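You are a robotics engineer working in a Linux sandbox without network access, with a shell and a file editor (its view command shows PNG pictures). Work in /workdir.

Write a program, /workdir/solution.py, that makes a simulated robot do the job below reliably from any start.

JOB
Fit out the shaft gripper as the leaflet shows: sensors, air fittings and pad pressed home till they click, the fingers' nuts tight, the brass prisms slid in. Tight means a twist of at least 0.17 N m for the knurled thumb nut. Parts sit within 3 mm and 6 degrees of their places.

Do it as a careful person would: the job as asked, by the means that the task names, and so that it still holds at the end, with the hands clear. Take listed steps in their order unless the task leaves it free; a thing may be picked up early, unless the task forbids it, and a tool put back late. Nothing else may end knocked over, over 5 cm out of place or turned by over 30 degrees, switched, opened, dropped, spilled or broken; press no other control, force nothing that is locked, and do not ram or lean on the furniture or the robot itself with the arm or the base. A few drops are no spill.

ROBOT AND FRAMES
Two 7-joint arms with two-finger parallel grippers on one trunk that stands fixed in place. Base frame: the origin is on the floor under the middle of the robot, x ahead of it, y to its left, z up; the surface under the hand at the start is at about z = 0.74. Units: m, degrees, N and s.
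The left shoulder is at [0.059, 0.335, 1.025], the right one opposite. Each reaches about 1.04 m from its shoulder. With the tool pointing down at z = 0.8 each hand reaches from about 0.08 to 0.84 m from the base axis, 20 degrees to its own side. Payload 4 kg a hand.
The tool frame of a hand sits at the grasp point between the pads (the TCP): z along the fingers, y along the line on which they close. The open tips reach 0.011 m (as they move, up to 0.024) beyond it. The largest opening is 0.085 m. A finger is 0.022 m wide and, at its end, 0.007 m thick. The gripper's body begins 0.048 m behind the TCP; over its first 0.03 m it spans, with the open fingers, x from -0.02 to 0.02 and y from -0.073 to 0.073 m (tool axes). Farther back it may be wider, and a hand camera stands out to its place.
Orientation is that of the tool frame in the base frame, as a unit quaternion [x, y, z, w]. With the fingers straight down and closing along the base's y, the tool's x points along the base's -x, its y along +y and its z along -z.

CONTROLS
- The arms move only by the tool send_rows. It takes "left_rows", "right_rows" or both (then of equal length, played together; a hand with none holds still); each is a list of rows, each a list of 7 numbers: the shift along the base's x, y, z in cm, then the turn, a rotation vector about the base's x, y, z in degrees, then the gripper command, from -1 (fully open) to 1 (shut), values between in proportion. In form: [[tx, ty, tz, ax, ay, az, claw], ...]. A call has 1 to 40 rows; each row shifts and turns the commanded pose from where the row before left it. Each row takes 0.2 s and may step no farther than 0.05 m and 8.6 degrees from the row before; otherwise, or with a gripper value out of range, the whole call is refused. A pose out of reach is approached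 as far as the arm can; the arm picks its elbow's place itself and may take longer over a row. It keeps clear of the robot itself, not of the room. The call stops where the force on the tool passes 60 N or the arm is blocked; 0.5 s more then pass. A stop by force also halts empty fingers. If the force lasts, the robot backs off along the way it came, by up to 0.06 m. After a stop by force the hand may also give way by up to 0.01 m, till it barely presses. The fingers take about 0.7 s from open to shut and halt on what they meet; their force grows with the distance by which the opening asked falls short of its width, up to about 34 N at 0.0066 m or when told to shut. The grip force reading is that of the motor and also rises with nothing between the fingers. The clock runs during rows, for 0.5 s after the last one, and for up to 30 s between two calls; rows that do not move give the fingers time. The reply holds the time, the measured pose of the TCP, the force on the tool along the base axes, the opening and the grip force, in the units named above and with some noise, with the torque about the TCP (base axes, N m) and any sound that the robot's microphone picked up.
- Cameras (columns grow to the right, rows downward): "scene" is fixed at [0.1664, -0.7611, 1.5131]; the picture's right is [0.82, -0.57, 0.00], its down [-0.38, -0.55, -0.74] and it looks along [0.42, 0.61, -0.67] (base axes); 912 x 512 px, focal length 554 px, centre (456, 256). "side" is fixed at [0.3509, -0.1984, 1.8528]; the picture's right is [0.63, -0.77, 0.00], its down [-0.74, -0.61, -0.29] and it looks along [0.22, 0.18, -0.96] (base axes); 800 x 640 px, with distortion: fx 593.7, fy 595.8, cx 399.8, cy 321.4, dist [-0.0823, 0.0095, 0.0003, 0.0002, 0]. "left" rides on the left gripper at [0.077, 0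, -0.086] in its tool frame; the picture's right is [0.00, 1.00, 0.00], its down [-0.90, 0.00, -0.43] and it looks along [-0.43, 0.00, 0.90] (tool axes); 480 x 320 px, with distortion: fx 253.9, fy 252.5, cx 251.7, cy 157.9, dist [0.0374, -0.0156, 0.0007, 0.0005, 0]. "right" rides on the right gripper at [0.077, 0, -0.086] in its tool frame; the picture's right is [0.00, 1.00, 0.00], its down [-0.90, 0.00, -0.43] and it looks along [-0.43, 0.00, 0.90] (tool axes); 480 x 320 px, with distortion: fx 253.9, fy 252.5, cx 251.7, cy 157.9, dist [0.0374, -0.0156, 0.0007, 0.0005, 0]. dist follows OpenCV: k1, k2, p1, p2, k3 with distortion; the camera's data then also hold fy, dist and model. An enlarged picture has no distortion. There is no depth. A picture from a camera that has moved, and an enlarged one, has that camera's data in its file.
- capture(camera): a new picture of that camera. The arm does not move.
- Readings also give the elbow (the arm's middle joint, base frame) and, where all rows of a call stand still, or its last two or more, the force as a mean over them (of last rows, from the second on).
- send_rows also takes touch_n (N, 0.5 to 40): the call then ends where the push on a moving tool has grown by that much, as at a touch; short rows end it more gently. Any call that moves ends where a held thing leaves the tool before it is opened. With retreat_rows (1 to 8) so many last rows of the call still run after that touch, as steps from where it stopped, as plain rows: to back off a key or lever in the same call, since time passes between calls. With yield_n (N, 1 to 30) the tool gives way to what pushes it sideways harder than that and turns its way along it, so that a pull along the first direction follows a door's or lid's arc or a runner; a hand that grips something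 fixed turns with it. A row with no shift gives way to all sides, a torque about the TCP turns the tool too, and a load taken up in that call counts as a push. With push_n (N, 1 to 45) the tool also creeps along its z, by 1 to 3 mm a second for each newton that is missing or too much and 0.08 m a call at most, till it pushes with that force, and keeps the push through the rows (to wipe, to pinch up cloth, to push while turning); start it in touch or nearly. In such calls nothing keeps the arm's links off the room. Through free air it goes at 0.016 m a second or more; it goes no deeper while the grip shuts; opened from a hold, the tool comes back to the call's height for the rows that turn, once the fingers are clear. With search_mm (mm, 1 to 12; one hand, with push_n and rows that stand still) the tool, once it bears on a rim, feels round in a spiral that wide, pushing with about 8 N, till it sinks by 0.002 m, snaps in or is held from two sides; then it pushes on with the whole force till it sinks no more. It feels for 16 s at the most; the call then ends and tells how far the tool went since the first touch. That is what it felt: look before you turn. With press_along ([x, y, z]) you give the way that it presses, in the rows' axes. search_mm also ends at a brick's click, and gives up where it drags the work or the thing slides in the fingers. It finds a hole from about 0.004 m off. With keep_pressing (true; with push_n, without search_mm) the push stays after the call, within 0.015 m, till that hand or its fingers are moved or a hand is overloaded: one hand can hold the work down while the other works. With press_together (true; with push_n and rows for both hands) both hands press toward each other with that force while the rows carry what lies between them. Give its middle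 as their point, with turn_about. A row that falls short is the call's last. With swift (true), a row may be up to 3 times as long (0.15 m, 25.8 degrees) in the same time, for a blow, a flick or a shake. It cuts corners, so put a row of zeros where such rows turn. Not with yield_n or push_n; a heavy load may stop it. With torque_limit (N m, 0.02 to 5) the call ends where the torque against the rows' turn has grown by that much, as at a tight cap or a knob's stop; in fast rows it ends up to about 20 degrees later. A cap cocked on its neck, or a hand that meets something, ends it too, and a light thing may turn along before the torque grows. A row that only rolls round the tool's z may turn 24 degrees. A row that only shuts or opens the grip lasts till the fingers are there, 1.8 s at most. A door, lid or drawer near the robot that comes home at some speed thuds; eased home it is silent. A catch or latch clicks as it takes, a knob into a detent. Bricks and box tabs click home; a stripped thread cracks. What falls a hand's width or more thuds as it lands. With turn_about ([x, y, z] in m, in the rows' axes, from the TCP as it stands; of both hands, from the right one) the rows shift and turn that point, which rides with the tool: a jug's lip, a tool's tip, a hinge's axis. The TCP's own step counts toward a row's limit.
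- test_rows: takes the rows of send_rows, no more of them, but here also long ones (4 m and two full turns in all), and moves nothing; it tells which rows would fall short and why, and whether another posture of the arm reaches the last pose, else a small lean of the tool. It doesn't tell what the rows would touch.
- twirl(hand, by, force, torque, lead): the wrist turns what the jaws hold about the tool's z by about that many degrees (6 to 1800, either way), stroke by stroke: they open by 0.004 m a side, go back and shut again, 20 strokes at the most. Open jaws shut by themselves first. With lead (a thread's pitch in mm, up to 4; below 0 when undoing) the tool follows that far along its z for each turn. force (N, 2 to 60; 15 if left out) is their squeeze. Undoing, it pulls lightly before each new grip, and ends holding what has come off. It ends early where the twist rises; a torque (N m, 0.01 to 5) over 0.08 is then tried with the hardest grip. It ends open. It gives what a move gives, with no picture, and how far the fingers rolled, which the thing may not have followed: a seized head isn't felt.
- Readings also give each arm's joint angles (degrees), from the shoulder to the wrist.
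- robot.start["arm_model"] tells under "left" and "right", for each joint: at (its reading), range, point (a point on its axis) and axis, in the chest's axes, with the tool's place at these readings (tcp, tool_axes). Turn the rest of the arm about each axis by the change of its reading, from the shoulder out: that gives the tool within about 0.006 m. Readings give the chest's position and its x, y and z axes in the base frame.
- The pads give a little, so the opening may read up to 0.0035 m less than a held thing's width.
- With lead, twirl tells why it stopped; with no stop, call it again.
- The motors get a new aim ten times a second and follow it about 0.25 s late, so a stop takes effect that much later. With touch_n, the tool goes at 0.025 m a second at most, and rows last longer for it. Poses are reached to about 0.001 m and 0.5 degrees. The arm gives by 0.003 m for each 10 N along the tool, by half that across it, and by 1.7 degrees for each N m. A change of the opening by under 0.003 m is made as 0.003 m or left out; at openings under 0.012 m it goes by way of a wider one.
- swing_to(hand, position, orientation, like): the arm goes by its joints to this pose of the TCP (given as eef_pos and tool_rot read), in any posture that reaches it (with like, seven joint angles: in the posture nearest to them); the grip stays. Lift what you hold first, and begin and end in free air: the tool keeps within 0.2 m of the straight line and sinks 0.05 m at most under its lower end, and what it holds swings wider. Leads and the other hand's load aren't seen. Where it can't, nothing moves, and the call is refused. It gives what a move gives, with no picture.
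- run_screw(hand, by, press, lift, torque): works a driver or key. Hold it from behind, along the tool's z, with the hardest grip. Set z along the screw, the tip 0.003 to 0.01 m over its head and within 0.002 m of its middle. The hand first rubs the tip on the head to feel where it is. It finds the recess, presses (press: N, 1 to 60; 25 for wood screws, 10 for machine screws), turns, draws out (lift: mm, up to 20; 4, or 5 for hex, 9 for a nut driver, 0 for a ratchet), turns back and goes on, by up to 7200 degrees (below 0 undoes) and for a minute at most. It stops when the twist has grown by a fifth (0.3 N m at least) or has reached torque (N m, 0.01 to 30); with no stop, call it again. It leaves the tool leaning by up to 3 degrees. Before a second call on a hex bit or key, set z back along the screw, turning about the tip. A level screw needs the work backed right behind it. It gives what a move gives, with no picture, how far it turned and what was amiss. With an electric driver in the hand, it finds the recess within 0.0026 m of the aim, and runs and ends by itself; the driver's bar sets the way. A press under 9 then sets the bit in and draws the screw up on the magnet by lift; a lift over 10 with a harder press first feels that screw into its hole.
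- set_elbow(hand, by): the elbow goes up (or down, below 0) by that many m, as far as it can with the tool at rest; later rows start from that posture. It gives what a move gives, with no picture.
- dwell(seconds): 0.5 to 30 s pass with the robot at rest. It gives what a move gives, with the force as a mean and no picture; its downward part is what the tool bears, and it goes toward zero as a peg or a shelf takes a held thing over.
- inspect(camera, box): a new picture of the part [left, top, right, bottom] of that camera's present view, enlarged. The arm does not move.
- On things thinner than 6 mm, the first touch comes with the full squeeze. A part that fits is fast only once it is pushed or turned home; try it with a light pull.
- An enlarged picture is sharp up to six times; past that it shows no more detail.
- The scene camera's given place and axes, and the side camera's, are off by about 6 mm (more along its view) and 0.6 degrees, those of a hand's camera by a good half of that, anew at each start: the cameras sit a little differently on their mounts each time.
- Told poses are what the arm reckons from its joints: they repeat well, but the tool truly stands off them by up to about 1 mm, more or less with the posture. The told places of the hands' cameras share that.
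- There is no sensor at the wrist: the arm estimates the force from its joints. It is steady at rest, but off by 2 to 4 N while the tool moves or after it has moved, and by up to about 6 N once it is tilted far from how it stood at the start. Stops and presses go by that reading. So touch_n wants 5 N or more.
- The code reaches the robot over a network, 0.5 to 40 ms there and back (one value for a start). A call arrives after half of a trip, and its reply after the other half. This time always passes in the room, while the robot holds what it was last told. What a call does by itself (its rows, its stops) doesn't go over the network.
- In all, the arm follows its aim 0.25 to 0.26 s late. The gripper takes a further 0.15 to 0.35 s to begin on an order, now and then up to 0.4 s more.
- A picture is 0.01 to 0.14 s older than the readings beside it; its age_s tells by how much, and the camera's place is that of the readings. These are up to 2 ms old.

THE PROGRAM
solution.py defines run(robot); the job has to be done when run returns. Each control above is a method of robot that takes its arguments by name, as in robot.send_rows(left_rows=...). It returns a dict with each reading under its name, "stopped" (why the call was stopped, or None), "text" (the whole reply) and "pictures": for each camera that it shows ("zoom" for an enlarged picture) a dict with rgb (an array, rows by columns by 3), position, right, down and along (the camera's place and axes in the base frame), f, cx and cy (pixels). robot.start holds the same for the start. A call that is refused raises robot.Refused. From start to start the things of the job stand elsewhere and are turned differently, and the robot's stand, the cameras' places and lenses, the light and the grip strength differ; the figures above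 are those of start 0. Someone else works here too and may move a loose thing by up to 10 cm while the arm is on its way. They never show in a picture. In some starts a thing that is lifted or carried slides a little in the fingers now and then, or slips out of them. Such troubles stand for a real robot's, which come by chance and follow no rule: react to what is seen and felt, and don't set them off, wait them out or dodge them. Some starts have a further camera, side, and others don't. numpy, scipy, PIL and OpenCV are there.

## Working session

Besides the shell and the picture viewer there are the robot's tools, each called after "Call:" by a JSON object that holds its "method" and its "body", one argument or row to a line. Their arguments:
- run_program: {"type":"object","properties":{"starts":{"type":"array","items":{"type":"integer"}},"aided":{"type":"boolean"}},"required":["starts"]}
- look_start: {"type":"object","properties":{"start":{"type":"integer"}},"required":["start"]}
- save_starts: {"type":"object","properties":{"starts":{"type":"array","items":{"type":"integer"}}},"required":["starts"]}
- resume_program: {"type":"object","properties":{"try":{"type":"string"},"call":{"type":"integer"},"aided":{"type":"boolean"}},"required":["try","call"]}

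Start 0 reads:
time_s: 0.0
left_eef_pos: [0.5168, 0.1674, 0.998]
left_tool_rot: [-0.001, 1.0, 0.0, 0.0]
left_wrist_force: [0.0, 0.0, 0.0]
left_ft_torque: [0.0, 0.0, 0.0]
left_opening: 0.0853
left_gripper_force: 0.0
left_joint angles: [-6.0, 32.5, -43.2, 80.3, 22.3, 75.9, 141.9]
left_elbow: [0.2802, 0.3609, 1.382]
right_eef_pos: [0.4267, -0.171, 1.0675]
right_tool_rot: [0.0, 1.0, 0.0, 0.0]
right_wrist_force: [0.0, 0.0, 0.0]
right_ft_torque: [0.0, 0.0, 0.0]
right_opening: 0.0853
right_gripper_force: 0.2
right_joint angles: [-10.3, 17.6, -45.6, 87.2, 12.6, 80.5, 144.0]
right_elbow: [0.1801, -0.3589, 1.4271]
chest position: [0.0001, 0.0002, 1.0248]
chest axes: [[1.0, 0.0004, 0.0], [-0.0004, 1.0, 0.0], [0.0, 0.0, 1.0]]
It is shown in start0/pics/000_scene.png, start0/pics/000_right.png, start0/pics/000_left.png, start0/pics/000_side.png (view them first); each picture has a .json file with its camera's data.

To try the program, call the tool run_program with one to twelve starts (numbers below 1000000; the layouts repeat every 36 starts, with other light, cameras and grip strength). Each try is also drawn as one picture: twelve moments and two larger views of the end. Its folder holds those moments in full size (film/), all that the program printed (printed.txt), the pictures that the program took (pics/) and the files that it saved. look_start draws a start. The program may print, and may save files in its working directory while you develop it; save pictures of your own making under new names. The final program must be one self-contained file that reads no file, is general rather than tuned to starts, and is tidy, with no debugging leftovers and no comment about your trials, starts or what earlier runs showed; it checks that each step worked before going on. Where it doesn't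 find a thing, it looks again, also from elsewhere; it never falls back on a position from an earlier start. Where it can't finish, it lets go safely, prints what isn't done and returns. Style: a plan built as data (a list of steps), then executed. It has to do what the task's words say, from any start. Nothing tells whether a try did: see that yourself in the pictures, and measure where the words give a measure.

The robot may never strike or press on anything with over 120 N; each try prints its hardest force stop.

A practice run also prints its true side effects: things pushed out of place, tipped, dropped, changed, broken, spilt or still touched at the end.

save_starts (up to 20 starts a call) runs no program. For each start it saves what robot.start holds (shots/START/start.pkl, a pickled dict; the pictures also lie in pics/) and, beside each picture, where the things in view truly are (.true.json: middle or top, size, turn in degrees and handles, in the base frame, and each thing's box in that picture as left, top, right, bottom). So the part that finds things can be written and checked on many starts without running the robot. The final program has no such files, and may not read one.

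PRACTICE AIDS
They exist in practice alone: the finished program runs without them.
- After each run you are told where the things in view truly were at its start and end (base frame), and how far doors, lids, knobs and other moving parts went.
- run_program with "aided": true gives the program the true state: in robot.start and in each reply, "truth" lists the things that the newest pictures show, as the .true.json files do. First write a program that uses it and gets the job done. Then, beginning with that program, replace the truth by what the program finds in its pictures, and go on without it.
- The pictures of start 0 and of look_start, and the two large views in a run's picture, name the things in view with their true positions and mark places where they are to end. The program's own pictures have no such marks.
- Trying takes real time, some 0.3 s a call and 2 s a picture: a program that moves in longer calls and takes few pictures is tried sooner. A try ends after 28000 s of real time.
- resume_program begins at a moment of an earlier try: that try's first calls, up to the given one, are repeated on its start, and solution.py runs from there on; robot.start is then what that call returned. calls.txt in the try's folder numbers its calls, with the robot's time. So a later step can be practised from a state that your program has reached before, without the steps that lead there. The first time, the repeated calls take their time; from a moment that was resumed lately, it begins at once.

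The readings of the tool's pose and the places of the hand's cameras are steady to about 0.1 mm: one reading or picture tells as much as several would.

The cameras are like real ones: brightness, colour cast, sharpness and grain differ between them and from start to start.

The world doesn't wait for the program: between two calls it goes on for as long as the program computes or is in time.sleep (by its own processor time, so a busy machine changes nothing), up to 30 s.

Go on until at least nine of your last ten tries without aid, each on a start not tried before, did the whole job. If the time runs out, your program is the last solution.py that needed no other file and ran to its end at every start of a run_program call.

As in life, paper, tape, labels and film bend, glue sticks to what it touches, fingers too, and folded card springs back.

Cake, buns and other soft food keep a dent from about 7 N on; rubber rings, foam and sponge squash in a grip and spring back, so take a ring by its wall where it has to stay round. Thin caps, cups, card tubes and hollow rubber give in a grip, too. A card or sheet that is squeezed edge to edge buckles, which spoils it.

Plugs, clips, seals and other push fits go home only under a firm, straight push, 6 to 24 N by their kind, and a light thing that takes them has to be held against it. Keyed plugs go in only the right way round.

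```bash
cd /workdir; ls -laR . | head -60; cat start0/pics/*.json; nproc; free -g; python3 -c "import cv2, numpy, scipy; print(cv2.__version__, numpy.__version__, scipy.__version__)"
```

```text
.:
total 16
drwxr-xr-x  4 agent agent 4096 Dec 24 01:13 .
drwxr-xr-x 22 root  root  4096 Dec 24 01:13 ..
drwxr-xr-x  2 agent agent 4096 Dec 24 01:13 pics
drwxr-xr-x  3 agent agent 4096 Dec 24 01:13 start0

./pics:
total 8
drwxr-xr-x 2 agent agent 4096 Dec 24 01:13 .
drwxr-xr-x 4 agent agent 4096 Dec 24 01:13 ..

./start0:
total 12
drwxr-xr-x 3 agent agent 4096 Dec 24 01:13 .
drwxr-xr-x 4 agent agent 4096 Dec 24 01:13 ..
drwxr-xr-x 2 agent agent 4096 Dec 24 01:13 pics

./start0/pics:
total 1776
drwxr-xr-x 2 agent agent   4096 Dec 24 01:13 .
drwxr-xr-x 3 agent agent   4096 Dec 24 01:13 ..
-rw-r--r-- 1 agent agent    271 Jan  1  1970 000_left.json
-rw-r--r-- 1 agent agent 209738 Jan  1  1970 000_left.png
-rw-r--r-- 1 agent agent    272 Jan  1  1970 000_right.json
-rw-r--r-- 1 agent agent 224397 Jan  1  1970 000_right.png
-rw-r--r-- 1 agent agent    195 Jan  1  1970 000_scene.json
-rw-r--r-- 1 agent agent 628796 Jan  1  1970 000_scene.png
-rw-r--r-- 1 agent agent    276 Jan  1  1970 000_side.json
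-rw-r--r-- 1 agent agent 724008 Jan  1  1970 000_side.png
{"position": [0.4396, 0.1677, 1.0838], "right": [-0.0016, 1.0, -0.0007], "down": [0.9021, 0.0017, 0.4315], "along": [0.4315, 0.0, -0.9021], "f": 253.9, "cx": 251.7, "cy": 157.9, "fy": 252.5, "dist": [0.0374, -0.0156, 0.0007, 0.0005, 0], "model": "radial", "age_s": 0.074}{"position": [0.3494, -0.1694, 1.1536], "right": [-0.0007, 1.0, 0.0002], "down": [0.902, 0.0006, 0.4316], "along": [0.4316, 0.0005, -0.902], "f": 253.9, "cx": 251.7, "cy": 157.9, "fy": 252.5, "dist": [0.0374, -0.0156, 0.0007, 0.0005, 0], "model": "radial", "age_s": 0.074}{"position": [0.1664, -0.7611, 1.5131], "right": [0.8204, -0.5717, 0.0], "down": [-0.3833, -0.55, -0.742], "along": [0.4242, 0.6088, -0.6704], "f": 554.4, "cx": 456.0, "cy": 256.0, "age_s": 0.08}{"position": [0.3509, -0.1984, 1.8528], "right": [0.6345, -0.7729, 0.0], "down": [-0.7397, -0.6073, -0.2901], "along": [0.2242, 0.1841, -0.957], "f": 593.7, "cx": 399.8, "cy": 321.4, "fy": 595.8, "dist": [-0.0823, 0.0095, 0.0003, 0.0002, 0], "model": "radial", "age_s": 0.092}2
               total        used        free      shared  buff/cache   available
Mem:               3           0           3           0           0           3
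Swap:              0           0           0
4.12.0 2.3.5 1.16.1
```

View /workdir/start0/pics/000_scene.png

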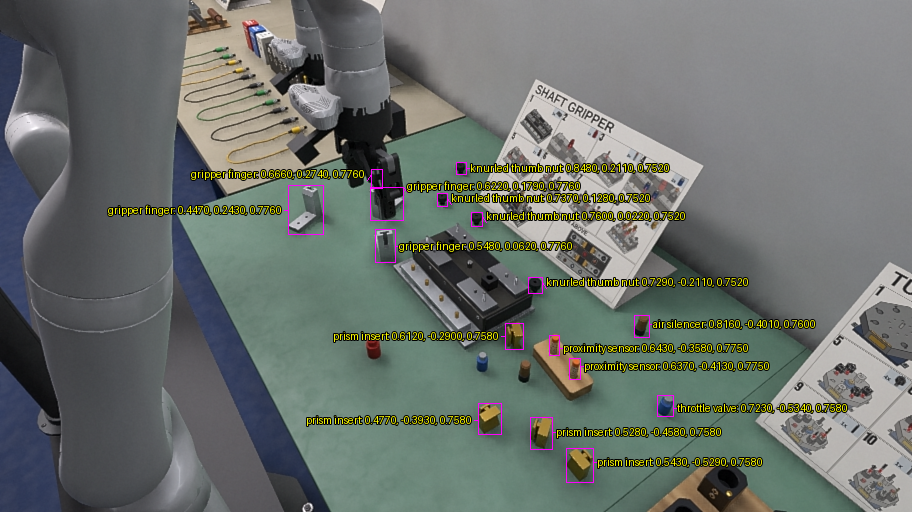

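View /workdir/start0/pics/000_side.png

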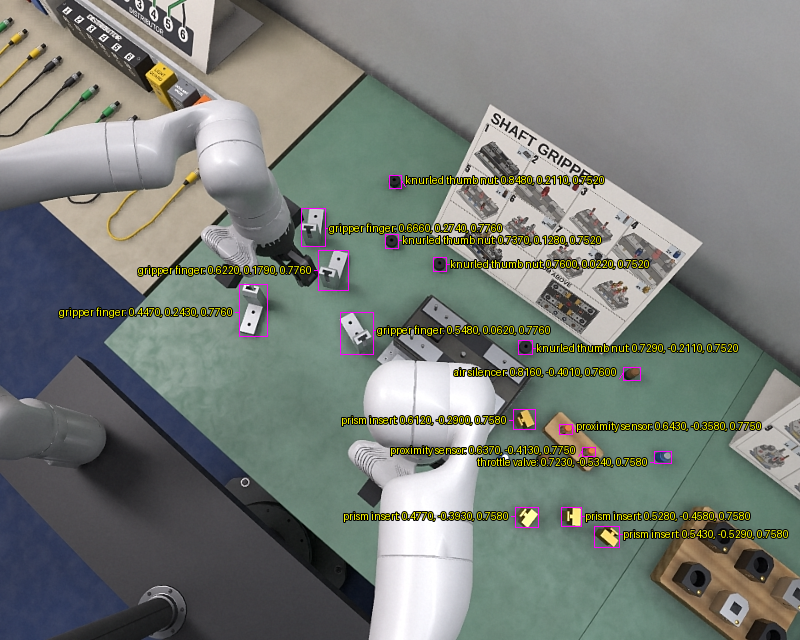

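View /workdir/start0/pics/000_left.png

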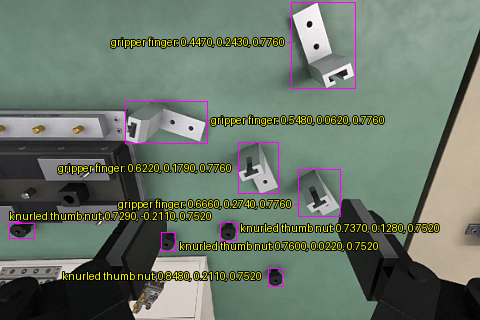

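View /workdir/start0/pics/000_right.png

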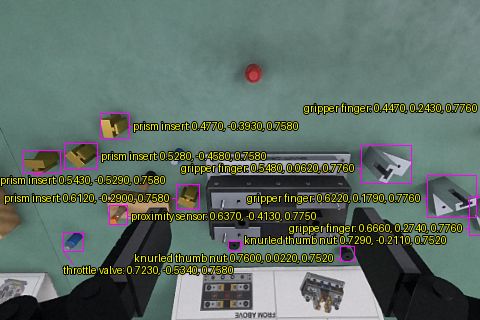

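Call:
{"method": "save_starts", "body": {
  "starts": [0,1,2,3,4,5,6,7,8,9,10,11,12,13,14,15,16,17]
}}

```text
shots/0: start.pkl, pics/000_scene.true.json, pics/000_right.true.json, pics/000_left.true.json, pics/000_side.true.json
shots/1: start.pkl, pics/000_scene.true.json, pics/000_right.true.json, pics/000_left.true.json, pics/000_side.true.json
shots/2: start.pkl, pics/000_scene.true.json, pics/000_right.true.json, pics/000_left.true.json, pics/000_side.true.json
shots/3: start.pkl, pics/000_scene.true.json, pics/000_right.true.json, pics/000_left.true.json, pics/000_side.true.json
shots/4: start.pkl, pics/000_scene.true.json, pics/000_right.true.json, pics/000_left.true.json, pics/000_side.true.json
shots/5: start.pkl, pics/000_scene.true.json, pics/000_right.true.json, pics/000_left.true.json, pics/000_side.true.json
shots/6: start.pkl, pics/000_scene.true.json, pics/000_right.true.json, pics/000_left.true.json, pics/000_side.true.json
shots/7: start.pkl, pics/000_scene.true.json, pics/000_right.true.json, pics/000_left.true.json, pics/000_side.true.json
shots/8: start.pkl, pics/000_scene.true.json, pics/000_right.true.json, pics/000_left.true.json, pics/000_side.true.json
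shots/9: start.pkl, pics/000_scene.true.json, pics/000_right.true.json, pics/000_left.true.json, pics/000_side.true.json
shots/10: start.pkl, pics/000_scene.true.json, pics/000_right.true.json, pics/000_left.true.json, pics/000_side.true.json
shots/11: start.pkl, pics/000_scene.true.json, pics/000_right.true.json, pics/000_left.true.json, pics/000_side.true.json
shots/12: start.pkl, pics/000_scene.true.json, pics/000_right.true.json, pics/000_left.true.json, pics/000_side.true.json
shots/13: start.pkl, pics/000_scene.true.json, pics/000_right.true.json, pics/000_left.true.json, pics/000_side.true.json
shots/14: start.pkl, pics/000_scene.true.json, pics/000_right.true.json, pics/000_left.true.json, pics/000_side.true.json
shots/15: start.pkl, pics/000_scene.true.json, pics/000_right.true.json, pics/000_left.true.json, pics/000_side.true.json
shots/16: start.pkl, pics/000_scene.true.json, pics/000_right.true.json, pics/000_left.true.json, pics/000_side.true.json
shots/17: start.pkl, pics/000_scene.true.json, pics/000_right.true.json, pics/000_left.true.json, pics/000_side.true.json
```

Call:
{"method": "save_starts", "body": {
  "starts": [18,19,20,21,22,23,24,25,26,27,28,29,30,31,32,33,34,35]
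}}

```text
shots/18: start.pkl, pics/000_scene.true.json, pics/000_right.true.json, pics/000_left.true.json, pics/000_side.true.json
shots/19: start.pkl, pics/000_scene.true.json, pics/000_right.true.json, pics/000_left.true.json, pics/000_side.true.json
shots/20: start.pkl, pics/000_scene.true.json, pics/000_right.true.json, pics/000_left.true.json, pics/000_side.true.json
shots/21: start.pkl, pics/000_scene.true.json, pics/000_right.true.json, pics/000_left.true.json, pics/000_side.true.json
shots/22: start.pkl, pics/000_scene.true.json, pics/000_right.true.json, pics/000_left.true.json, pics/000_side.true.json
shots/23: start.pkl, pics/000_scene.true.json, pics/000_right.true.json, pics/000_left.true.json, pics/000_side.true.json
shots/24: start.pkl, pics/000_scene.true.json, pics/000_right.true.json, pics/000_left.true.json, pics/000_side.true.json
shots/25: start.pkl, pics/000_scene.true.json, pics/000_right.true.json, pics/000_left.true.json, pics/000_side.true.json
shots/26: start.pkl, pics/000_scene.true.json, pics/000_right.true.json, pics/000_left.true.json, pics/000_side.true.json
shots/27: start.pkl, pics/000_scene.true.json, pics/000_right.true.json, pics/000_left.true.json, pics/000_side.true.json
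shots/28: start.pkl, pics/000_scene.true.json, pics/000_right.true.json, pics/000_left.true.json, pics/000_side.true.json
shots/29: start.pkl, pics/000_scene.true.json, pics/000_right.true.json, pics/000_left.true.json, pics/000_side.true.json
shots/30: start.pkl, pics/000_scene.true.json, pics/000_right.true.json, pics/000_left.true.json, pics/000_side.true.json
shots/31: start.pkl, pics/000_scene.true.json, pics/000_right.true.json, pics/000_left.true.json, pics/000_side.true.json
shots/32: start.pkl, pics/000_scene.true.json, pics/000_right.true.json, pics/000_left.true.json, pics/000_side.true.json
shots/33: start.pkl, pics/000_scene.true.json, pics/000_right.true.json, pics/000_left.true.json, pics/000_side.true.json
shots/34: start.pkl, pics/000_scene.true.json, pics/000_right.true.json, pics/000_left.true.json, pics/000_side.true.json
shots/35: start.pkl, pics/000_scene.true.json, pics/000_right.true.json, pics/000_left.true.json, pics/000_side.true.json
```

```bash
cd /workdir; ls shots/0/pics; cat shots/0/pics/000_scene.true.json; echo; python3 -c "
import pickle
s=pickle.load(open('shots/0/start.pkl','rb'))
for k,v in s.items():
    if k=='pictures':
        for c,p in v.items(): print(c,{a:(b if a!='rgb' else b.shape) for a,b in p.items()})
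    else: print(k,repr(v))
"
```

```text
000_left.json
000_left.png
000_left.true.json
000_right.json
000_right.png
000_right.true.json
000_scene.json
000_scene.png
000_scene.true.json
000_side.json
000_side.png
000_side.true.json
{"time_s": 0.0, "things": [{"name": "gripper finger", "centre": [0.447, 0.243, 0.776], "size": [0.078, 0.03, 0.072], "yaw": 25.0, "tilt": 0, "foot_top_z": [0.74, 0.812], "box": [288, 185, 323, 234]}, {"name": "prism insert", "centre": [0.528, -0.458, 0.758], "size": [0.025, 0.03, 0.036], "yaw": -56.0, "tilt": 0, "foot_top_z": [0.74, 0.776], "box": [530, 417, 552, 449]}, {"name": "gripper finger", "centre": [0.622, 0.179, 0.776], "size": [0.078, 0.03, 0.072], "yaw": -156.0, "tilt": 0, "foot_top_z": [0.74, 0.812], "box": [370, 187, 403, 220]}, {"name": "prism insert", "centre": [0.477, -0.393, 0.758], "size": [0.025, 0.03, 0.036], "yaw": -92.0, "tilt": 0, "foot_top_z": [0.74, 0.776], "box": [478, 403, 501, 434]}, {"name": "gripper finger", "centre": [0.548, 0.062, 0.776], "size": [0.078, 0.03, 0.072], "yaw": -110.0, "tilt": 0, "foot_top_z": [0.74, 0.812], "box": [375, 229, 395, 262]}, {"name": "prism insert", "centre": [0.543, -0.529, 0.758], "size": [0.025, 0.03, 0.036], "yaw": 178.0, "tilt": 0, "foot_top_z": [0.74, 0.776], "box": [566, 448, 593, 482]}, {"name": "gripper finger", "centre": [0.666, 0.274, 0.776], "size": [0.078, 0.03, 0.072], "yaw": -145.0, "tilt": 0, "foot_top_z": [0.74, 0.812], "box": [371, 169, 382, 188]}, {"name": "prism insert", "centre": [0.612, -0.29, 0.758], "size": [0.025, 0.03, 0.036], "yaw": -28.0, "tilt": 0, "foot_top_z": [0.74, 0.776], "box": [505, 323, 523, 349]}, {"name": "knurled thumb nut", "centre": [0.848, 0.211, 0.752], "size": [0.025, 0.025, 0.024], "yaw": 36.0, "tilt": 0, "foot_top_z": [0.74, 0.764], "box":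 [456, 162, 466, 174]}, {"name": "knurled thumb nut", "centre": [0.729, -0.211, 0.752], "size": [0.025, 0.025, 0.024], "yaw": -160.0, "tilt": 0, "foot_top_z": [0.74, 0.764], "box": [528, 277, 542, 293]}, {"name": "knurled thumb nut", "centre": [0.737, 0.128, 0.752], "size": [0.025, 0.025, 0.024], "yaw": -151.0, "tilt": 0, "foot_top_z": [0.74, 0.764], "box": [437, 193, 447, 206]}, {"name": "knurled thumb nut", "centre": [0.76, 0.022, 0.752], "size": [0.025, 0.025, 0.024], "yaw": -165.0, "tilt": 0, "foot_top_z": [0.74, 0.764], "box": [471, 212, 482, 226]}, {"name": "proximity sensor", "centre": [0.643, -0.358, 0.775], "size": [0.012, 0.012, 0.054], "yaw": -96.0, "tilt": 0, "foot_top_z": [0.748, 0.802], "box": [549, 335, 559, 355]}, {"name": "throttle valve", "centre": [0.723, -0.534, 0.758], "size": [0.019, 0.019, 0.036], "yaw": -62.0, "tilt": 0, "foot_top_z": [0.74, 0.776], "box": [657, 395, 673, 416]}, {"name": "air silencer", "centre": [0.816, -0.401, 0.76], "size": [0.019, 0.019, 0.041], "yaw": -142.0, "tilt": 0, "foot_top_z": [0.74, 0.781], "box": [634, 315, 649, 337]}, {"name": "proximity sensor", "centre": [0.637, -0.413, 0.775], "size": [0.012, 0.012, 0.054], "yaw": -96.0, "tilt": 0, "foot_top_z": [0.748, 0.802], "box": [569, 358, 580, 379]}]}
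stopped None
text 'time_s: 0.0\nleft_eef_pos: [0.5168, 0.1674, 0.998]\nleft_tool_rot: [-0.001, 1.0, 0.0, 0.0]\nleft_wrist_force: [0.0, 0.0, 0.0]\nleft_ft_torque: [0.0, 0.0, 0.0]\nleft_opening: 0.0853\nleft_gripper_force: 0.0\nleft_joint angles: [-6.0, 32.5, -43.2, 80.3, 22.3, 75.9, 141.9]\nleft_elbow: [0.2802, 0.3609, 1.382]\nright_eef_pos: [0.4267, -0.171, 1.0675]\nright_tool_rot: [0.0, 1.0, 0.0, 0.0]\nright_wrist_force: [0.0, 0.0, 0.0]\nright_ft_torque: [0.0, 0.0, 0.0]\nright_opening: 0.0853\nright_gripper_force: 0.2\nright_joint angles: [-10.3, 17.6, -45.6, 87.2, 12.6, 80.5, 144.0]\nright_elbow: [0.1801, -0.3589, 1.4271]\nchest position: [0.0001, 0.0002, 1.0248]\nchest axes: [[1.0, 0.0004, 0.0], [-0.0004, 1.0, 0.0], [0.0, 0.0, 1.0]]'
time_s 0.0
left_eef_pos [0.5168, 0.1674, 0.998]
left_tool_rot [-0.001, 1.0, 0.0, 0.0]
left_wrist_force [0.0, 0.0, 0.0]
left_ft_torque [0.0, 0.0, 0.0]
left_opening 0.0853
left_gripper_force 0.0
left_joint angles [-6.0, 32.5, -43.2, 80.3, 22.3, 75.9, 141.9]
left_elbow [0.2802, 0.3609, 1.382]
right_eef_pos [0.4267, -0.171, 1.0675]
right_tool_rot [0.0, 1.0, 0.0, 0.0]
right_wrist_force [0.0, 0.0, 0.0]
right_ft_torque [0.0, 0.0, 0.0]
right_opening 0.0853
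right_gripper_force 0.2
right_joint angles [-10.3, 17.6, -45.6, 87.2, 12.6, 80.5, 144.0]
right_elbow [0.1801, -0.3589, 1.4271]
chest position [0.0001, 0.0002, 1.0248]
chest axes [[1.0, 0.0004, 0.0], [-0.0004, 1.0, 0.0], [0.0, 0.0, 1.0]]
scene {'position': array([ 0.1664, -0.7611,  1.5131]), 'right': array([ 0.8204, -0.5717,  0.    ]), 'down': array([-0.3833, -0.55  , -0.742 ]), 'along': array([ 0.4242,  0.6088, -0.6704]), 'f': 554.4, 'cx': 456.0, 'cy': 256.0, 'age_s': 0.08, 'rgb': (512, 912, 3)}
right {'position': array([ 0.3494, -0.1694,  1.1536]), 'right': array([-7.e-04,  1.e+00,  2.e-04]), 'down': array([9.020e-01, 6.000e-04, 4.316e-01]), 'along': array([ 4.316e-01,  5.000e-04, -9.020e-01]), 'f': 253.9, 'cx': 251.7, 'cy': 157.9, 'fy': 252.5, 'dist': array([ 0.0374, -0.0156,  0.0007,  0.0005,  0.    ]), 'model': 'radial', 'age_s': 0.074, 'rgb': (320, 480, 3)}
left {'position': array([0.4396, 0.1677, 1.0838]), 'right': array([-1.6e-03,  1.0e+00, -7.0e-04]), 'down': array([0.9021, 0.0017, 0.4315]), 'along': array([ 0.4315,  0.    , -0.9021]), 'f': 253.9, 'cx': 251.7, 'cy': 157.9, 'fy': 252.5, 'dist': array([ 0.0374, -0.0156,  0.0007,  0.0005,  0.    ]), 'model': 'radial', 'age_s': 0.074, 'rgb': (320, 480, 3)}
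side {'position': array([ 0.3509, -0.1984,  1.8528]), 'right': array([ 0.6345, -0.7729,  0.    ]), 'down': array([-0.7397, -0.6073, -0.2901]), 'along': array([ 0.2242,  0.1841, -0.957 ]), 'f': 593.7, 'cx': 399.8, 'cy': 321.4, 'fy': 595.8, 'dist': array([-0.0823,  0.0095,  0.0003,  0.0002,  0.    ]), 'model': 'radial', 'age_s': 0.092, 'rgb': (640, 800, 3)}
arm_model {'left': {'at': [-6.02, 32.52, -43.22, 80.3, 22.29, 75.88, 141.87], 'range': [[-175.0, 175.0], [-126.0, 126.0], [-175.0, 175.0], [2.0, 145.0], [-175.0, 175.0], [-117.0, 117.0], [-175.0, 175.0]], 'point': [[0.06, 0.33, -0.1284], [0.0594, 0.3353, 0.0], [0.1712, 0.3535, 0.1774], [0.2805, 0.3604, 0.3571], [0.4364, 0.2307, 0.3086], [0.5172, 0.1672, 0.2828], [0.517, 0.167, 0.1153]], 'axis': [[0.0, 0.0, -1.0], [-0.1048, 0.9945, 0.0], [0.5346, 0.0564, 0.8432], [0.4978, 0.7853, -0.3681], [0.7632, -0.5983, -0.2441], [0.6169, 0.7871, -0.0003], [-0.0003, -0.0001, -1.0]], 'slides': [False, False, False, False, False, False, False], 'tcp': [0.517, 0.167, -0.0267], 'tool_axes': [[-1.0, -0.0007, 0.0003], [-0.0007, 1.0, -0.0001], [-0.0003, -0.0001, -1.0]]}, 'right': {'at': [-10.34, 17.58, -45.63, 87.17, 12.62, 80.54, 143.98], 'range': [[-175.0, 175.0], [-126.0, 126.0], [-175.0, 175.0], [2.0, 145.0], [-175.0, 175.0], [-117.0, 117.0], [-175.0, 175.0]], 'point': [[0.06, -0.33, -0.1284], [0.059, -0.3353, 0.0], [0.1204, -0.353, 0.2006], [0.1795, -0.3592, 0.4025], [0.3423, -0.2331, 0.3697], [0.4267, -0.1715, 0.3523], [0.4266, -0.1712, 0.1849]], 'axis': [[0.0, 0.0, 1.0], [0.1795, 0.9838, 0.0], [-0.2972, 0.0542, -0.9533], [-0.5449, 0.8102, 0.216], [-0.7978, -0.5803, 0.1639], [-0.5882, 0.8087, 0.0005], [-0.0001, -0.0007, 1.0]], 'slides': [False, False, False, False, False, False, False], 'tcp': [0.4266, -0.1711, 0.0428], 'tool_axes': [[-1.0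, 0.0, -0.0001], [0.0, 1.0, 0.0007], [0.0001, 0.0007, -1.0]]}}
```

View /workdir/shots/0/pics/000_scene.png

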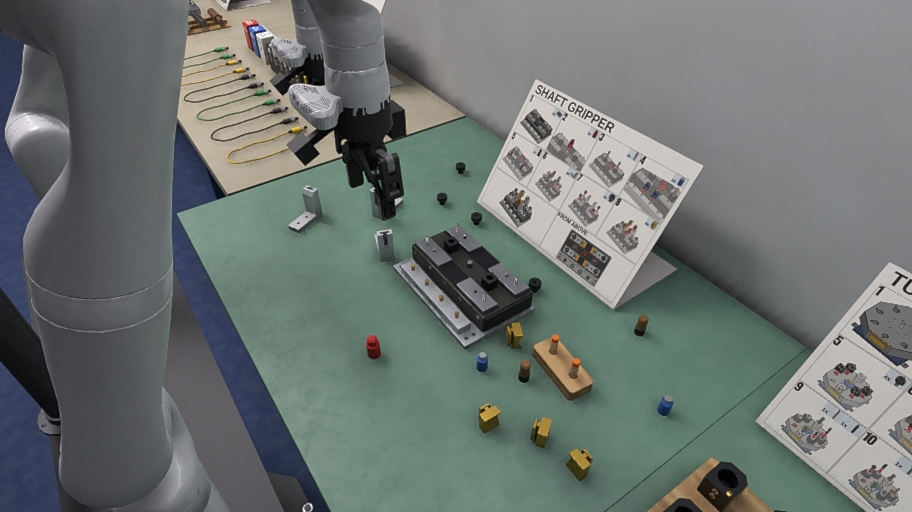

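```bash
cd /workdir; cat > solution.py <<'EOF'
import numpy as np
from PIL import Image
def run(robot):
    for name,cam,box in [("leaf","scene",[470,70,710,310]),("leaf1","scene",[490,90,610,190]),("leaf2","scene",[580,125,700,225]),("leaf3","scene",[490,150,610,240]),("leaf4","scene",[540,200,660,300]),
       ("body","scene",[385,215,545,350]),("sleaf","side",[440,110,700,330]),("parts","scene",[460,310,610,440])]:
        r=robot.inspect(camera=cam,box=box)
        p=r["pictures"]["zoom"]
        print(name,{k:(v if k!='rgb' else v.shape) for k,v in p.items()})
        print(r["text"])
EOF
python3 - <<'EOF'
import json,glob,collections
for s in range(36):
    seen={}
    for f in glob.glob(f'/workdir/shots/{s}/pics/*.true.json'):
        d=json.load(open(f))
        for t in d['things']:
            seen[(t['name'],tuple(t['centre']))]=t
        if set(d)!={'time_s','things'}: print(d.keys())
    print(s,collections.Counter(k[0] for k in seen))
    if s<3:
        for k,t in sorted(seen.items()): print('   ',{a:b for a,b in t.items() if a!='box'})
EOF
```

```text
0 Counter({'gripper finger': 4, 'prism insert': 4, 'knurled thumb nut': 4, 'proximity sensor': 2, 'throttle valve': 1, 'air silencer': 1})
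    {'name': 'air silencer', 'centre': [0.816, -0.401, 0.76], 'size': [0.019, 0.019, 0.041], 'yaw': -142.0, 'tilt': 0, 'foot_top_z': [0.74, 0.781]}
    {'name': 'gripper finger', 'centre': [0.447, 0.243, 0.776], 'size': [0.078, 0.03, 0.072], 'yaw': 25.0, 'tilt': 0, 'foot_top_z': [0.74, 0.812]}
    {'name': 'gripper finger', 'centre': [0.548, 0.062, 0.776], 'size': [0.078, 0.03, 0.072], 'yaw': -110.0, 'tilt': 0, 'foot_top_z': [0.74, 0.812]}
    {'name': 'gripper finger', 'centre': [0.622, 0.179, 0.776], 'size': [0.078, 0.03, 0.072], 'yaw': -156.0, 'tilt': 0, 'foot_top_z': [0.74, 0.812]}
    {'name': 'gripper finger', 'centre': [0.666, 0.274, 0.776], 'size': [0.078, 0.03, 0.072], 'yaw': -145.0, 'tilt': 0, 'foot_top_z': [0.74, 0.812]}
    {'name': 'knurled thumb nut', 'centre': [0.729, -0.211, 0.752], 'size': [0.025, 0.025, 0.024], 'yaw': -160.0, 'tilt': 0, 'foot_top_z': [0.74, 0.764]}
    {'name': 'knurled thumb nut', 'centre': [0.737, 0.128, 0.752], 'size': [0.025, 0.025, 0.024], 'yaw': -151.0, 'tilt': 0, 'foot_top_z': [0.74, 0.764]}
    {'name': 'knurled thumb nut', 'centre': [0.76, 0.022, 0.752], 'size': [0.025, 0.025, 0.024], 'yaw': -165.0, 'tilt': 0, 'foot_top_z': [0.74, 0.764]}
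    {'name': 'knurled thumb nut', 'centre': [0.848, 0.211, 0.752], 'size': [0.025, 0.025, 0.024], 'yaw': 36.0, 'tilt': 0, 'foot_top_z': [0.74, 0.764]}
    {'name': 'prism insert', 'centre': [0.477, -0.393, 0.758], 'size': [0.025, 0.03, 0.036], 'yaw': -92.0, 'tilt': 0, 'foot_top_z': [0.74, 0.776]}
    {'name': 'prism insert', 'centre': [0.528, -0.458, 0.758], 'size': [0.025, 0.03, 0.036], 'yaw': -56.0, 'tilt': 0, 'foot_top_z': [0.74, 0.776]}
    {'name': 'prism insert', 'centre': [0.543, -0.529, 0.758], 'size': [0.025, 0.03, 0.036], 'yaw': 178.0, 'tilt': 0, 'foot_top_z': [0.74, 0.776]}
    {'name': 'prism insert', 'centre': [0.612, -0.29, 0.758], 'size': [0.025, 0.03, 0.036], 'yaw': -28.0, 'tilt': 0, 'foot_top_z': [0.74, 0.776]}
    {'name': 'proximity sensor', 'centre': [0.637, -0.413, 0.775], 'size': [0.012, 0.012, 0.054], 'yaw': -96.0, 'tilt': 0, 'foot_top_z': [0.748, 0.802]}
    {'name': 'proximity sensor', 'centre': [0.643, -0.358, 0.775], 'size': [0.012, 0.012, 0.054], 'yaw': -96.0, 'tilt': 0, 'foot_top_z': [0.748, 0.802]}
    {'name': 'throttle valve', 'centre': [0.723, -0.534, 0.758], 'size': [0.019, 0.019, 0.036], 'yaw': -62.0, 'tilt': 0, 'foot_top_z': [0.74, 0.776]}
1 Counter({'gripper finger': 4, 'prism insert': 4, 'knurled thumb nut': 4, 'proximity sensor': 2, 'throttle valve': 1, 'air silencer': 1})
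    {'name': 'air silencer', 'centre': [0.35, -0.001, 0.76], 'size': [0.019, 0.019, 0.041], 'yaw': 53.0, 'tilt': 0, 'foot_top_z': [0.74, 0.781]}
    {'name': 'gripper finger', 'centre': [0.469, 0.181, 0.776], 'size': [0.078, 0.03, 0.072], 'yaw': -116.0, 'tilt': 0, 'foot_top_z': [0.74, 0.812]}
    {'name': 'gripper finger', 'centre': [0.493, 0.36, 0.776], 'size': [0.078, 0.03, 0.072], 'yaw': -77.0, 'tilt': 0, 'foot_top_z': [0.74, 0.812]}
    {'name': 'gripper finger', 'centre': [0.606, 0.349, 0.776], 'size': [0.078, 0.03, 0.072], 'yaw': -155.0, 'tilt': 0, 'foot_top_z': [0.74, 0.812]}
    {'name': 'gripper finger', 'centre': [0.701, 0.525, 0.776], 'size': [0.078, 0.03, 0.072], 'yaw': 102.0, 'tilt': 0, 'foot_top_z': [0.74, 0.812]}
    {'name': 'knurled thumb nut', 'centre': [0.557, 0.472, 0.752], 'size': [0.025, 0.025, 0.024], 'yaw': 29.0, 'tilt': 0, 'foot_top_z': [0.74, 0.764]}
    {'name': 'knurled thumb nut', 'centre': [0.576, 0.413, 0.752], 'size': [0.025, 0.025, 0.024], 'yaw': 125.0, 'tilt': 0, 'foot_top_z': [0.74, 0.764]}
    {'name': 'knurled thumb nut', 'centre': [0.678, 0.426, 0.752], 'size': [0.025, 0.025, 0.024], 'yaw': 40.0, 'tilt': 0, 'foot_top_z': [0.74, 0.764]}
    {'name': 'knurled thumb nut', 'centre': [0.742, 0.453, 0.752], 'size': [0.025, 0.025, 0.024], 'yaw': 162.0, 'tilt': 0, 'foot_top_z': [0.74, 0.764]}
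    {'name': 'prism insert', 'centre': [0.437, -0.278, 0.758], 'size': [0.025, 0.03, 0.036], 'yaw': 20.0, 'tilt': 0, 'foot_top_z': [0.74, 0.776]}
    {'name': 'prism insert', 'centre': [0.532, -0.3, 0.758], 'size': [0.025, 0.03, 0.036], 'yaw': -18.0, 'tilt': 0, 'foot_top_z': [0.74, 0.776]}
    {'name': 'prism insert', 'centre': [0.541, -0.064, 0.758], 'size': [0.025, 0.03, 0.036], 'yaw': 53.0, 'tilt': 0, 'foot_top_z': [0.74, 0.776]}
    {'name': 'prism insert', 'centre': [0.615, -0.034, 0.758], 'size': [0.025, 0.03, 0.036], 'yaw': 90.0, 'tilt': 0, 'foot_top_z': [0.74, 0.776]}
    {'name': 'proximity sensor', 'centre': [0.685, -0.091, 0.775], 'size': [0.012, 0.012, 0.054], 'yaw': -81.0, 'tilt': 0, 'foot_top_z': [0.748, 0.802]}
    {'name': 'proximity sensor', 'centre': [0.693, -0.147, 0.775], 'size': [0.012, 0.012, 0.054], 'yaw': -81.0, 'tilt': 0, 'foot_top_z': [0.748, 0.802]}
    {'name': 'throttle valve', 'centre': [0.537, -0.151, 0.758], 'size': [0.019, 0.019, 0.036], 'yaw': -35.0, 'tilt': 0, 'foot_top_z': [0.74, 0.776]}
2 Counter({'gripper finger': 4, 'prism insert': 4, 'knurled thumb nut': 4, 'proximity sensor': 2, 'throttle valve': 1, 'air silencer': 1})
    {'name': 'air silencer', 'centre': [0.614, -0.304, 0.76], 'size': [0.019, 0.019, 0.041], 'yaw': -21.0, 'tilt': 0, 'foot_top_z': [0.74, 0.781]}
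    {'name': 'gripper finger', 'centre': [0.526, 0.267, 0.776], 'size': [0.078, 0.03, 0.072], 'yaw': 91.0, 'tilt': 0, 'foot_top_z': [0.74, 0.812]}
    {'name': 'gripper finger', 'centre': [0.537, 0.404, 0.776], 'size': [0.078, 0.03, 0.072], 'yaw': -54.0, 'tilt': 0, 'foot_top_z': [0.74, 0.812]}
    {'name': 'gripper finger', 'centre': [0.674, 0.355, 0.776], 'size': [0.078, 0.03, 0.072], 'yaw': 43.0, 'tilt': 0, 'foot_top_z': [0.74, 0.812]}
    {'name': 'gripper finger', 'centre': [0.756, 0.445, 0.776], 'size': [0.078, 0.03, 0.072], 'yaw': 170.0, 'tilt': 0, 'foot_top_z': [0.74, 0.812]}
    {'name': 'knurled thumb nut', 'centre': [0.482, 0.19, 0.752], 'size': [0.025, 0.025, 0.024], 'yaw': 6.0, 'tilt': 0, 'foot_top_z': [0.74, 0.764]}
    {'name': 'knurled thumb nut', 'centre': [0.59, 0.233, 0.752], 'size': [0.025, 0.025, 0.024], 'yaw': -59.0, 'tilt': 0, 'foot_top_z': [0.74, 0.764]}
    {'name': 'knurled thumb nut', 'centre': [0.631, 0.545, 0.752], 'size': [0.025, 0.025, 0.024], 'yaw': -32.0, 'tilt': 0, 'foot_top_z': [0.74, 0.764]}
    {'name': 'knurled thumb nut', 'centre': [0.819, 0.5, 0.752], 'size': [0.025, 0.025, 0.024], 'yaw': 86.0, 'tilt': 0, 'foot_top_z': [0.74, 0.764]}
    {'name': 'prism insert', 'centre': [0.415, -0.177, 0.758], 'size': [0.025, 0.03, 0.036], 'yaw': 47.0, 'tilt': 0, 'foot_top_z': [0.74, 0.776]}
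    {'name': 'prism insert', 'centre': [0.597, -0.144, 0.758], 'size': [0.025, 0.03, 0.036], 'yaw': -83.0, 'tilt': 0, 'foot_top_z': [0.74, 0.776]}
    {'name': 'prism insert', 'centre': [0.606, -0.387, 0.758], 'size': [0.025, 0.03, 0.036], 'yaw': 37.0, 'tilt': 0, 'foot_top_z': [0.74, 0.776]}
    {'name': 'prism insert', 'centre': [0.745, -0.015, 0.758], 'size': [0.025, 0.03, 0.036], 'yaw': 64.0, 'tilt': 0, 'foot_top_z': [0.74, 0.776]}
    {'name': 'proximity sensor', 'centre': [0.681, -0.117, 0.775], 'size': [0.012, 0.012, 0.054], 'yaw': -66.0, 'tilt': 0, 'foot_top_z': [0.748, 0.802]}
    {'name': 'proximity sensor', 'centre': [0.704, -0.168, 0.775], 'size': [0.012, 0.012, 0.054], 'yaw': -66.0, 'tilt': 0, 'foot_top_z': [0.748, 0.802]}
    {'name': 'throttle valve', 'centre': [0.738, 0.141, 0.758], 'size': [0.019, 0.019, 0.036], 'yaw': -127.0, 'tilt': 0, 'foot_top_z': [0.74, 0.776]}
3 Counter({'gripper finger': 4, 'prism insert': 4, 'knurled thumb nut': 4, 'proximity sensor': 2, 'throttle valve': 1, 'air silencer': 1})
4 Counter({'gripper finger': 4, 'prism insert': 4, 'knurled thumb nut': 4, 'proximity sensor': 2, 'throttle valve': 1, 'air silencer': 1})
5 Counter({'gripper finger': 4, 'prism insert': 4, 'knurled thumb nut': 4, 'proximity sensor': 2, 'throttle valve': 1, 'air silencer': 1})
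6 Counter({'gripper finger': 4, 'prism insert': 4, 'knurled thumb nut': 4, 'proximity sensor': 2, 'throttle valve': 1, 'air silencer': 1})
7 Counter({'gripper finger': 4, 'prism insert': 4, 'knurled thumb nut': 4, 'proximity sensor': 2, 'throttle valve': 1, 'air silencer': 1})
8 Counter({'gripper finger': 4, 'prism insert': 4, 'knurled thumb nut': 4, 'proximity sensor': 2, 'throttle valve': 1, 'air silencer': 1})
9 Counter({'gripper finger': 4, 'prism insert': 4, 'knurled thumb nut': 4, 'proximity sensor': 2, 'throttle valve': 1, 'air silencer': 1})
10 Counter({'gripper finger': 4, 'prism insert': 4, 'knurled thumb nut': 4, 'proximity sensor': 2, 'throttle valve': 1, 'air silencer': 1})
11 Counter({'gripper finger': 4, 'prism insert': 4, 'knurled thumb nut': 4, 'proximity sensor': 2, 'throttle valve': 1, 'air silencer': 1})
12 Counter({'gripper finger': 4, 'prism insert': 4, 'knurled thumb nut': 4, 'proximity sensor': 2, 'throttle valve': 1, 'air silencer': 1})
13 Counter({'gripper finger': 4, 'prism insert': 4, 'knurled thumb nut': 4, 'proximity sensor': 2, 'throttle valve': 1, 'air silencer': 1})
14 Counter({'gripper finger': 4, 'prism insert': 4, 'knurled thumb nut': 4, 'proximity sensor': 2, 'throttle valve': 1, 'air silencer': 1})
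15 Counter({'gripper finger': 4, 'prism insert': 4, 'knurled thumb nut': 4, 'proximity sensor': 2, 'throttle valve': 1, 'air silencer': 1})
16 Counter({'gripper finger': 4, 'prism insert': 4, 'knurled thumb nut': 4, 'proximity sensor': 2, 'throttle valve': 1, 'air silencer': 1})
17 Counter({'gripper finger': 4, 'prism insert': 4, 'knurled thumb nut': 4, 'proximity sensor': 2, 'throttle valve': 1, 'air silencer': 1})
18 Counter({'gripper finger': 4, 'prism insert': 4, 'knurled thumb nut': 4, 'proximity sensor': 2, 'throttle valve': 1, 'air silencer': 1})
19 Counter({'gripper finger': 4, 'prism insert': 4, 'knurled thumb nut': 4, 'proximity sensor': 2, 'throttle valve': 1, 'air silencer': 1})
20 Counter({'gripper finger': 4, 'prism insert': 4, 'knurled thumb nut': 4, 'proximity sensor': 2, 'throttle valve': 1, 'air silencer': 1})
21 Counter({'gripper finger': 4, 'prism insert': 4, 'knurled thumb nut': 4, 'proximity sensor': 2, 'throttle valve': 1, 'air silencer': 1})
22 Counter({'gripper finger': 4, 'prism insert': 4, 'knurled thumb nut': 4, 'proximity sensor': 2, 'throttle valve': 1, 'air silencer': 1})
23 Counter({'gripper finger': 4, 'prism insert': 4, 'knurled thumb nut': 4, 'proximity sensor': 2, 'throttle valve': 1, 'air silencer': 1})
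24 Counter({'gripper finger': 4, 'prism insert': 4, 'knurled thumb nut': 4, 'proximity sensor': 2, 'throttle valve': 1, 'air silencer': 1})
25 Counter({'gripper finger': 4, 'prism insert': 4, 'knurled thumb nut': 4, 'proximity sensor': 2, 'throttle valve': 1, 'air silencer': 1})
26 Counter({'gripper finger': 4, 'prism insert': 4, 'knurled thumb nut': 4, 'proximity sensor': 2, 'throttle valve': 1, 'air silencer': 1})
27 Counter({'gripper finger': 4, 'prism insert': 4, 'knurled thumb nut': 4, 'proximity sensor': 2, 'throttle valve': 1, 'air silencer': 1})
28 Counter({'gripper finger': 4, 'prism insert': 4, 'knurled thumb nut': 4, 'proximity sensor': 2, 'throttle valve': 1, 'air silencer': 1})
29 Counter({'gripper finger': 4, 'prism insert': 4, 'knurled thumb nut': 4, 'proximity sensor': 2, 'throttle valve': 1, 'air silencer': 1})
30 Counter({'gripper finger': 4, 'prism insert': 4, 'knurled thumb nut': 4, 'proximity sensor': 2, 'throttle valve': 1, 'air silencer': 1})
31 Counter({'gripper finger': 4, 'prism insert': 4, 'knurled thumb nut': 4, 'proximity sensor': 2, 'throttle valve': 1, 'air silencer': 1})
32 Counter({'gripper finger': 4, 'prism insert': 4, 'knurled thumb nut': 4, 'proximity sensor': 2, 'throttle valve': 1, 'air silencer': 1})
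33 Counter({'gripper finger': 4, 'prism insert': 4, 'knurled thumb nut': 4, 'proximity sensor': 2, 'throttle valve': 1, 'air silencer': 1})
34 Counter({'gripper finger': 4, 'prism insert': 4, 'knurled thumb nut': 4, 'proximity sensor': 2, 'throttle valve': 1, 'air silencer': 1})
35 Counter({'gripper finger': 4, 'prism insert': 4, 'knurled thumb nut': 4, 'proximity sensor': 2, 'throttle valve': 1, 'air silencer': 1})
```

Call:
{"method": "run_program", "body": {
  "starts": [0],
  "aided": true
}}

```text
start 0: the program ran to its end; ended at 0 s after 8 calls; force stops 0; side effects: none; picture: runs/003_start0/film.png
truly, at the start (base frame, m): gripper finger middle [0.447, 0.243, 0.776], turned 25.0 degrees; prism insert middle [0.528, -0.458, 0.758], turned -56.0 degrees; gripper finger middle [0.622, 0.179, 0.776], turned -156.0 degrees; prism insert middle [0.477, -0.393, 0.758], turned -92.0 degrees; gripper finger middle [0.548, 0.062, 0.776], turned -110.0 degrees; prism insert middle [0.543, -0.529, 0.758], turned 178.0 degrees; gripper finger middle [0.666, 0.274, 0.776], turned -145.0 degrees; prism insert middle [0.612, -0.29, 0.758], turned -28.0 degrees; knurled thumb nut middle [0.848, 0.211, 0.752], turned 36.0 degrees; knurled thumb nut middle [0.729, -0.211, 0.752], turned -160.0 degrees; knurled thumb nut middle [0.737, 0.128, 0.752], turned -151.0 degrees; knurled thumb nut middle [0.76, 0.022, 0.752], turned -165.0 degrees; proximity sensor middle [0.643, -0.358, 0.775], turned -96.0 degrees; throttle valve middle [0.723, -0.534, 0.758], turned -62.0 degrees; air silencer middle [0.816, -0.401, 0.76], turned -142.0 degrees; proximity sensor middle [0.637, -0.413, 0.775], turned -96.0 degrees
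truly, at the end (base frame, m): gripper finger middle [0.447, 0.243, 0.776], turned 25.0 degrees; prism insert middle [0.528, -0.458, 0.758], turned -56.0 degrees; gripper finger middle [0.622, 0.179, 0.776], turned -156.0 degrees; prism insert middle [0.477, -0.393, 0.758], turned -92.0 degrees; gripper finger middle [0.548, 0.062, 0.776], turned -110.0 degrees; prism insert middle [0.543, -0.529, 0.758], turned 178.0 degrees; gripper finger middle [0.666, 0.274, 0.776], turned -145.0 degrees; prism insert middle [0.612, -0.29, 0.758], turned -28.0 degrees; knurled thumb nut middle [0.848, 0.211, 0.752], turned 36.0 degrees; knurled thumb nut middle [0.729, -0.211, 0.752], turned -160.0 degrees; knurled thumb nut middle [0.737, 0.128, 0.752], turned -151.0 degrees; knurled thumb nut middle [0.76, 0.022, 0.752], turned -165.0 degrees; proximity sensor middle [0.643, -0.358, 0.775], turned -96.0 degrees; throttle valve middle [0.723, -0.534, 0.758], turned -62.0 degrees; air silencer middle [0.816, -0.401, 0.76], turned -142.0 degrees; proximity sensor middle [0.637, -0.413, 0.775], turned -96.0 degrees
leaf {'position': array([ 0.1664, -0.7611,  1.5131]), 'right': array([ 0.8204, -0.5717,  0.    ]), 'down': array([-0.3833, -0.55  , -0.742 ]), 'along': array([ 0.4242,  0.6088, -0.6704]), 'f': 1182.6, 'cx': 170.1, 'cy': 396.8, 'age_s': 0.083, 'rgb': (512, 912, 3)}
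2.13 times; it has an f, cx and cy of its own
leaf1 {'position': array([ 0.1664, -0.7611,  1.5131]), 'right': array([ 0.8204, -0.5717,  0.    ]), 'down': array([-0.3833, -0.55  , -0.742 ]), 'along': array([ 0.4242,  0.6088, -0.6704]), 'f': 2838.4, 'cx': -25.3, 'cy': 849.9, 'age_s': 0.066, 'rgb': (512, 912, 3)}
5.12 times; it has an f, cx and cy of its own
leaf2 {'position': array([ 0.1664, -0.7611,  1.5131]), 'right': array([ 0.8204, -0.5717,  0.    ]), 'down': array([-0.3833, -0.55  , -0.742 ]), 'along': array([ 0.4242,  0.6088, -0.6704]), 'f': 2838.4, 'cx': -486.1, 'cy': 670.7, 'age_s': 0.096, 'rgb': (512, 912, 3)}
5.12 times; it has an f, cx and cy of its own
leaf3 {'position': array([ 0.1664, -0.7611,  1.5131]), 'right': array([ 0.8204, -0.5717,  0.    ]), 'down': array([-0.3833, -0.55  , -0.742 ]), 'along': array([ 0.4242,  0.6088, -0.6704]), 'f': 3153.7, 'cx': -78.8, 'cy': 603.0, 'age_s': 0.069, 'rgb': (512, 912, 3)}
5.69 times; it has an f, cx and cy of its own
leaf4 {'position': array([ 0.1664, -0.7611,  1.5131]), 'right': array([ 0.8204, -0.5717,  0.    ]), 'down': array([-0.3833, -0.55  , -0.742 ]), 'along': array([ 0.4242,  0.6088, -0.6704]), 'f': 2838.4, 'cx': -281.3, 'cy': 286.7, 'age_s': 0.066, 'rgb': (512, 912, 3)}
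5.12 times; it has an f, cx and cy of its own
body {'position': array([ 0.1664, -0.7611,  1.5131]), 'right': array([ 0.8204, -0.5717,  0.    ]), 'down': array([-0.3833, -0.55  , -0.742 ]), 'along': array([ 0.4242,  0.6088, -0.6704]), 'f': 2102.5, 'cx': 421.9, 'cy': 155.5, 'age_s': 0.086, 'rgb': (512, 912, 3)}
3.79 times; it has an f, cx and cy of its own
sleaf {'position': array([ 0.3509, -0.1984,  1.8528]), 'right': array([ 0.6345, -0.7729,  0.    ]), 'down': array([-0.7397, -0.6073, -0.2901]), 'along': array([ 0.2242,  0.1841, -0.957 ]), 'f': 1678.6, 'cx': -95.2, 'cy': 615.3, 'age_s': 0.071, 'rgb': (640, 800, 3)}
2.83 times; it has an f, cx and cy of its own
parts {'position': array([ 0.1664, -0.7611,  1.5131]), 'right': array([ 0.8204, -0.5717,  0.    ]), 'down': array([-0.3833, -0.55  , -0.742 ]), 'along': array([ 0.4242,  0.6088, -0.6704]), 'f': 2183.3, 'cx': 144.9, 'cy': -212.7, 'age_s': 0.066, 'rgb': (512, 912, 3)}
3.94 times; it has an f, cx and cy of its own
```

```bash
cd /workdir; ls -R runs/003_start0; cat runs/003_start0/calls.txt
```

```text
runs/003_start0:
calls.txt
film
film.png
pics
printed.txt
solution.py

runs/003_start0/film:
00_0s.png
01_0s.png
02_0s.png
03_0s.png
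04_0s.png
05_0s.png
06_0s.png
07_0s.png
08_0s.png
09_0s.png
10_0s.png
11_0s.png

runs/003_start0/pics:
000_left.json
000_left.png
000_right.json
000_right.png
000_scene.json
000_scene.png
000_side.json
000_side.png
001_zoom.json
001_zoom.png
002_zoom.json
002_zoom.png
003_zoom.json
003_zoom.png
004_zoom.json
004_zoom.png
005_zoom.json
005_zoom.png
006_zoom.json
006_zoom.png
007_zoom.json
007_zoom.png
008_zoom.json
008_zoom.png
1 0.1 s inspect
2 0.1 s inspect
3 0.1 s inspect
4 0.2 s inspect
5 0.2 s inspect
6 0.2 s inspect
7 0.3 s inspect
8 0.3 s inspect
```

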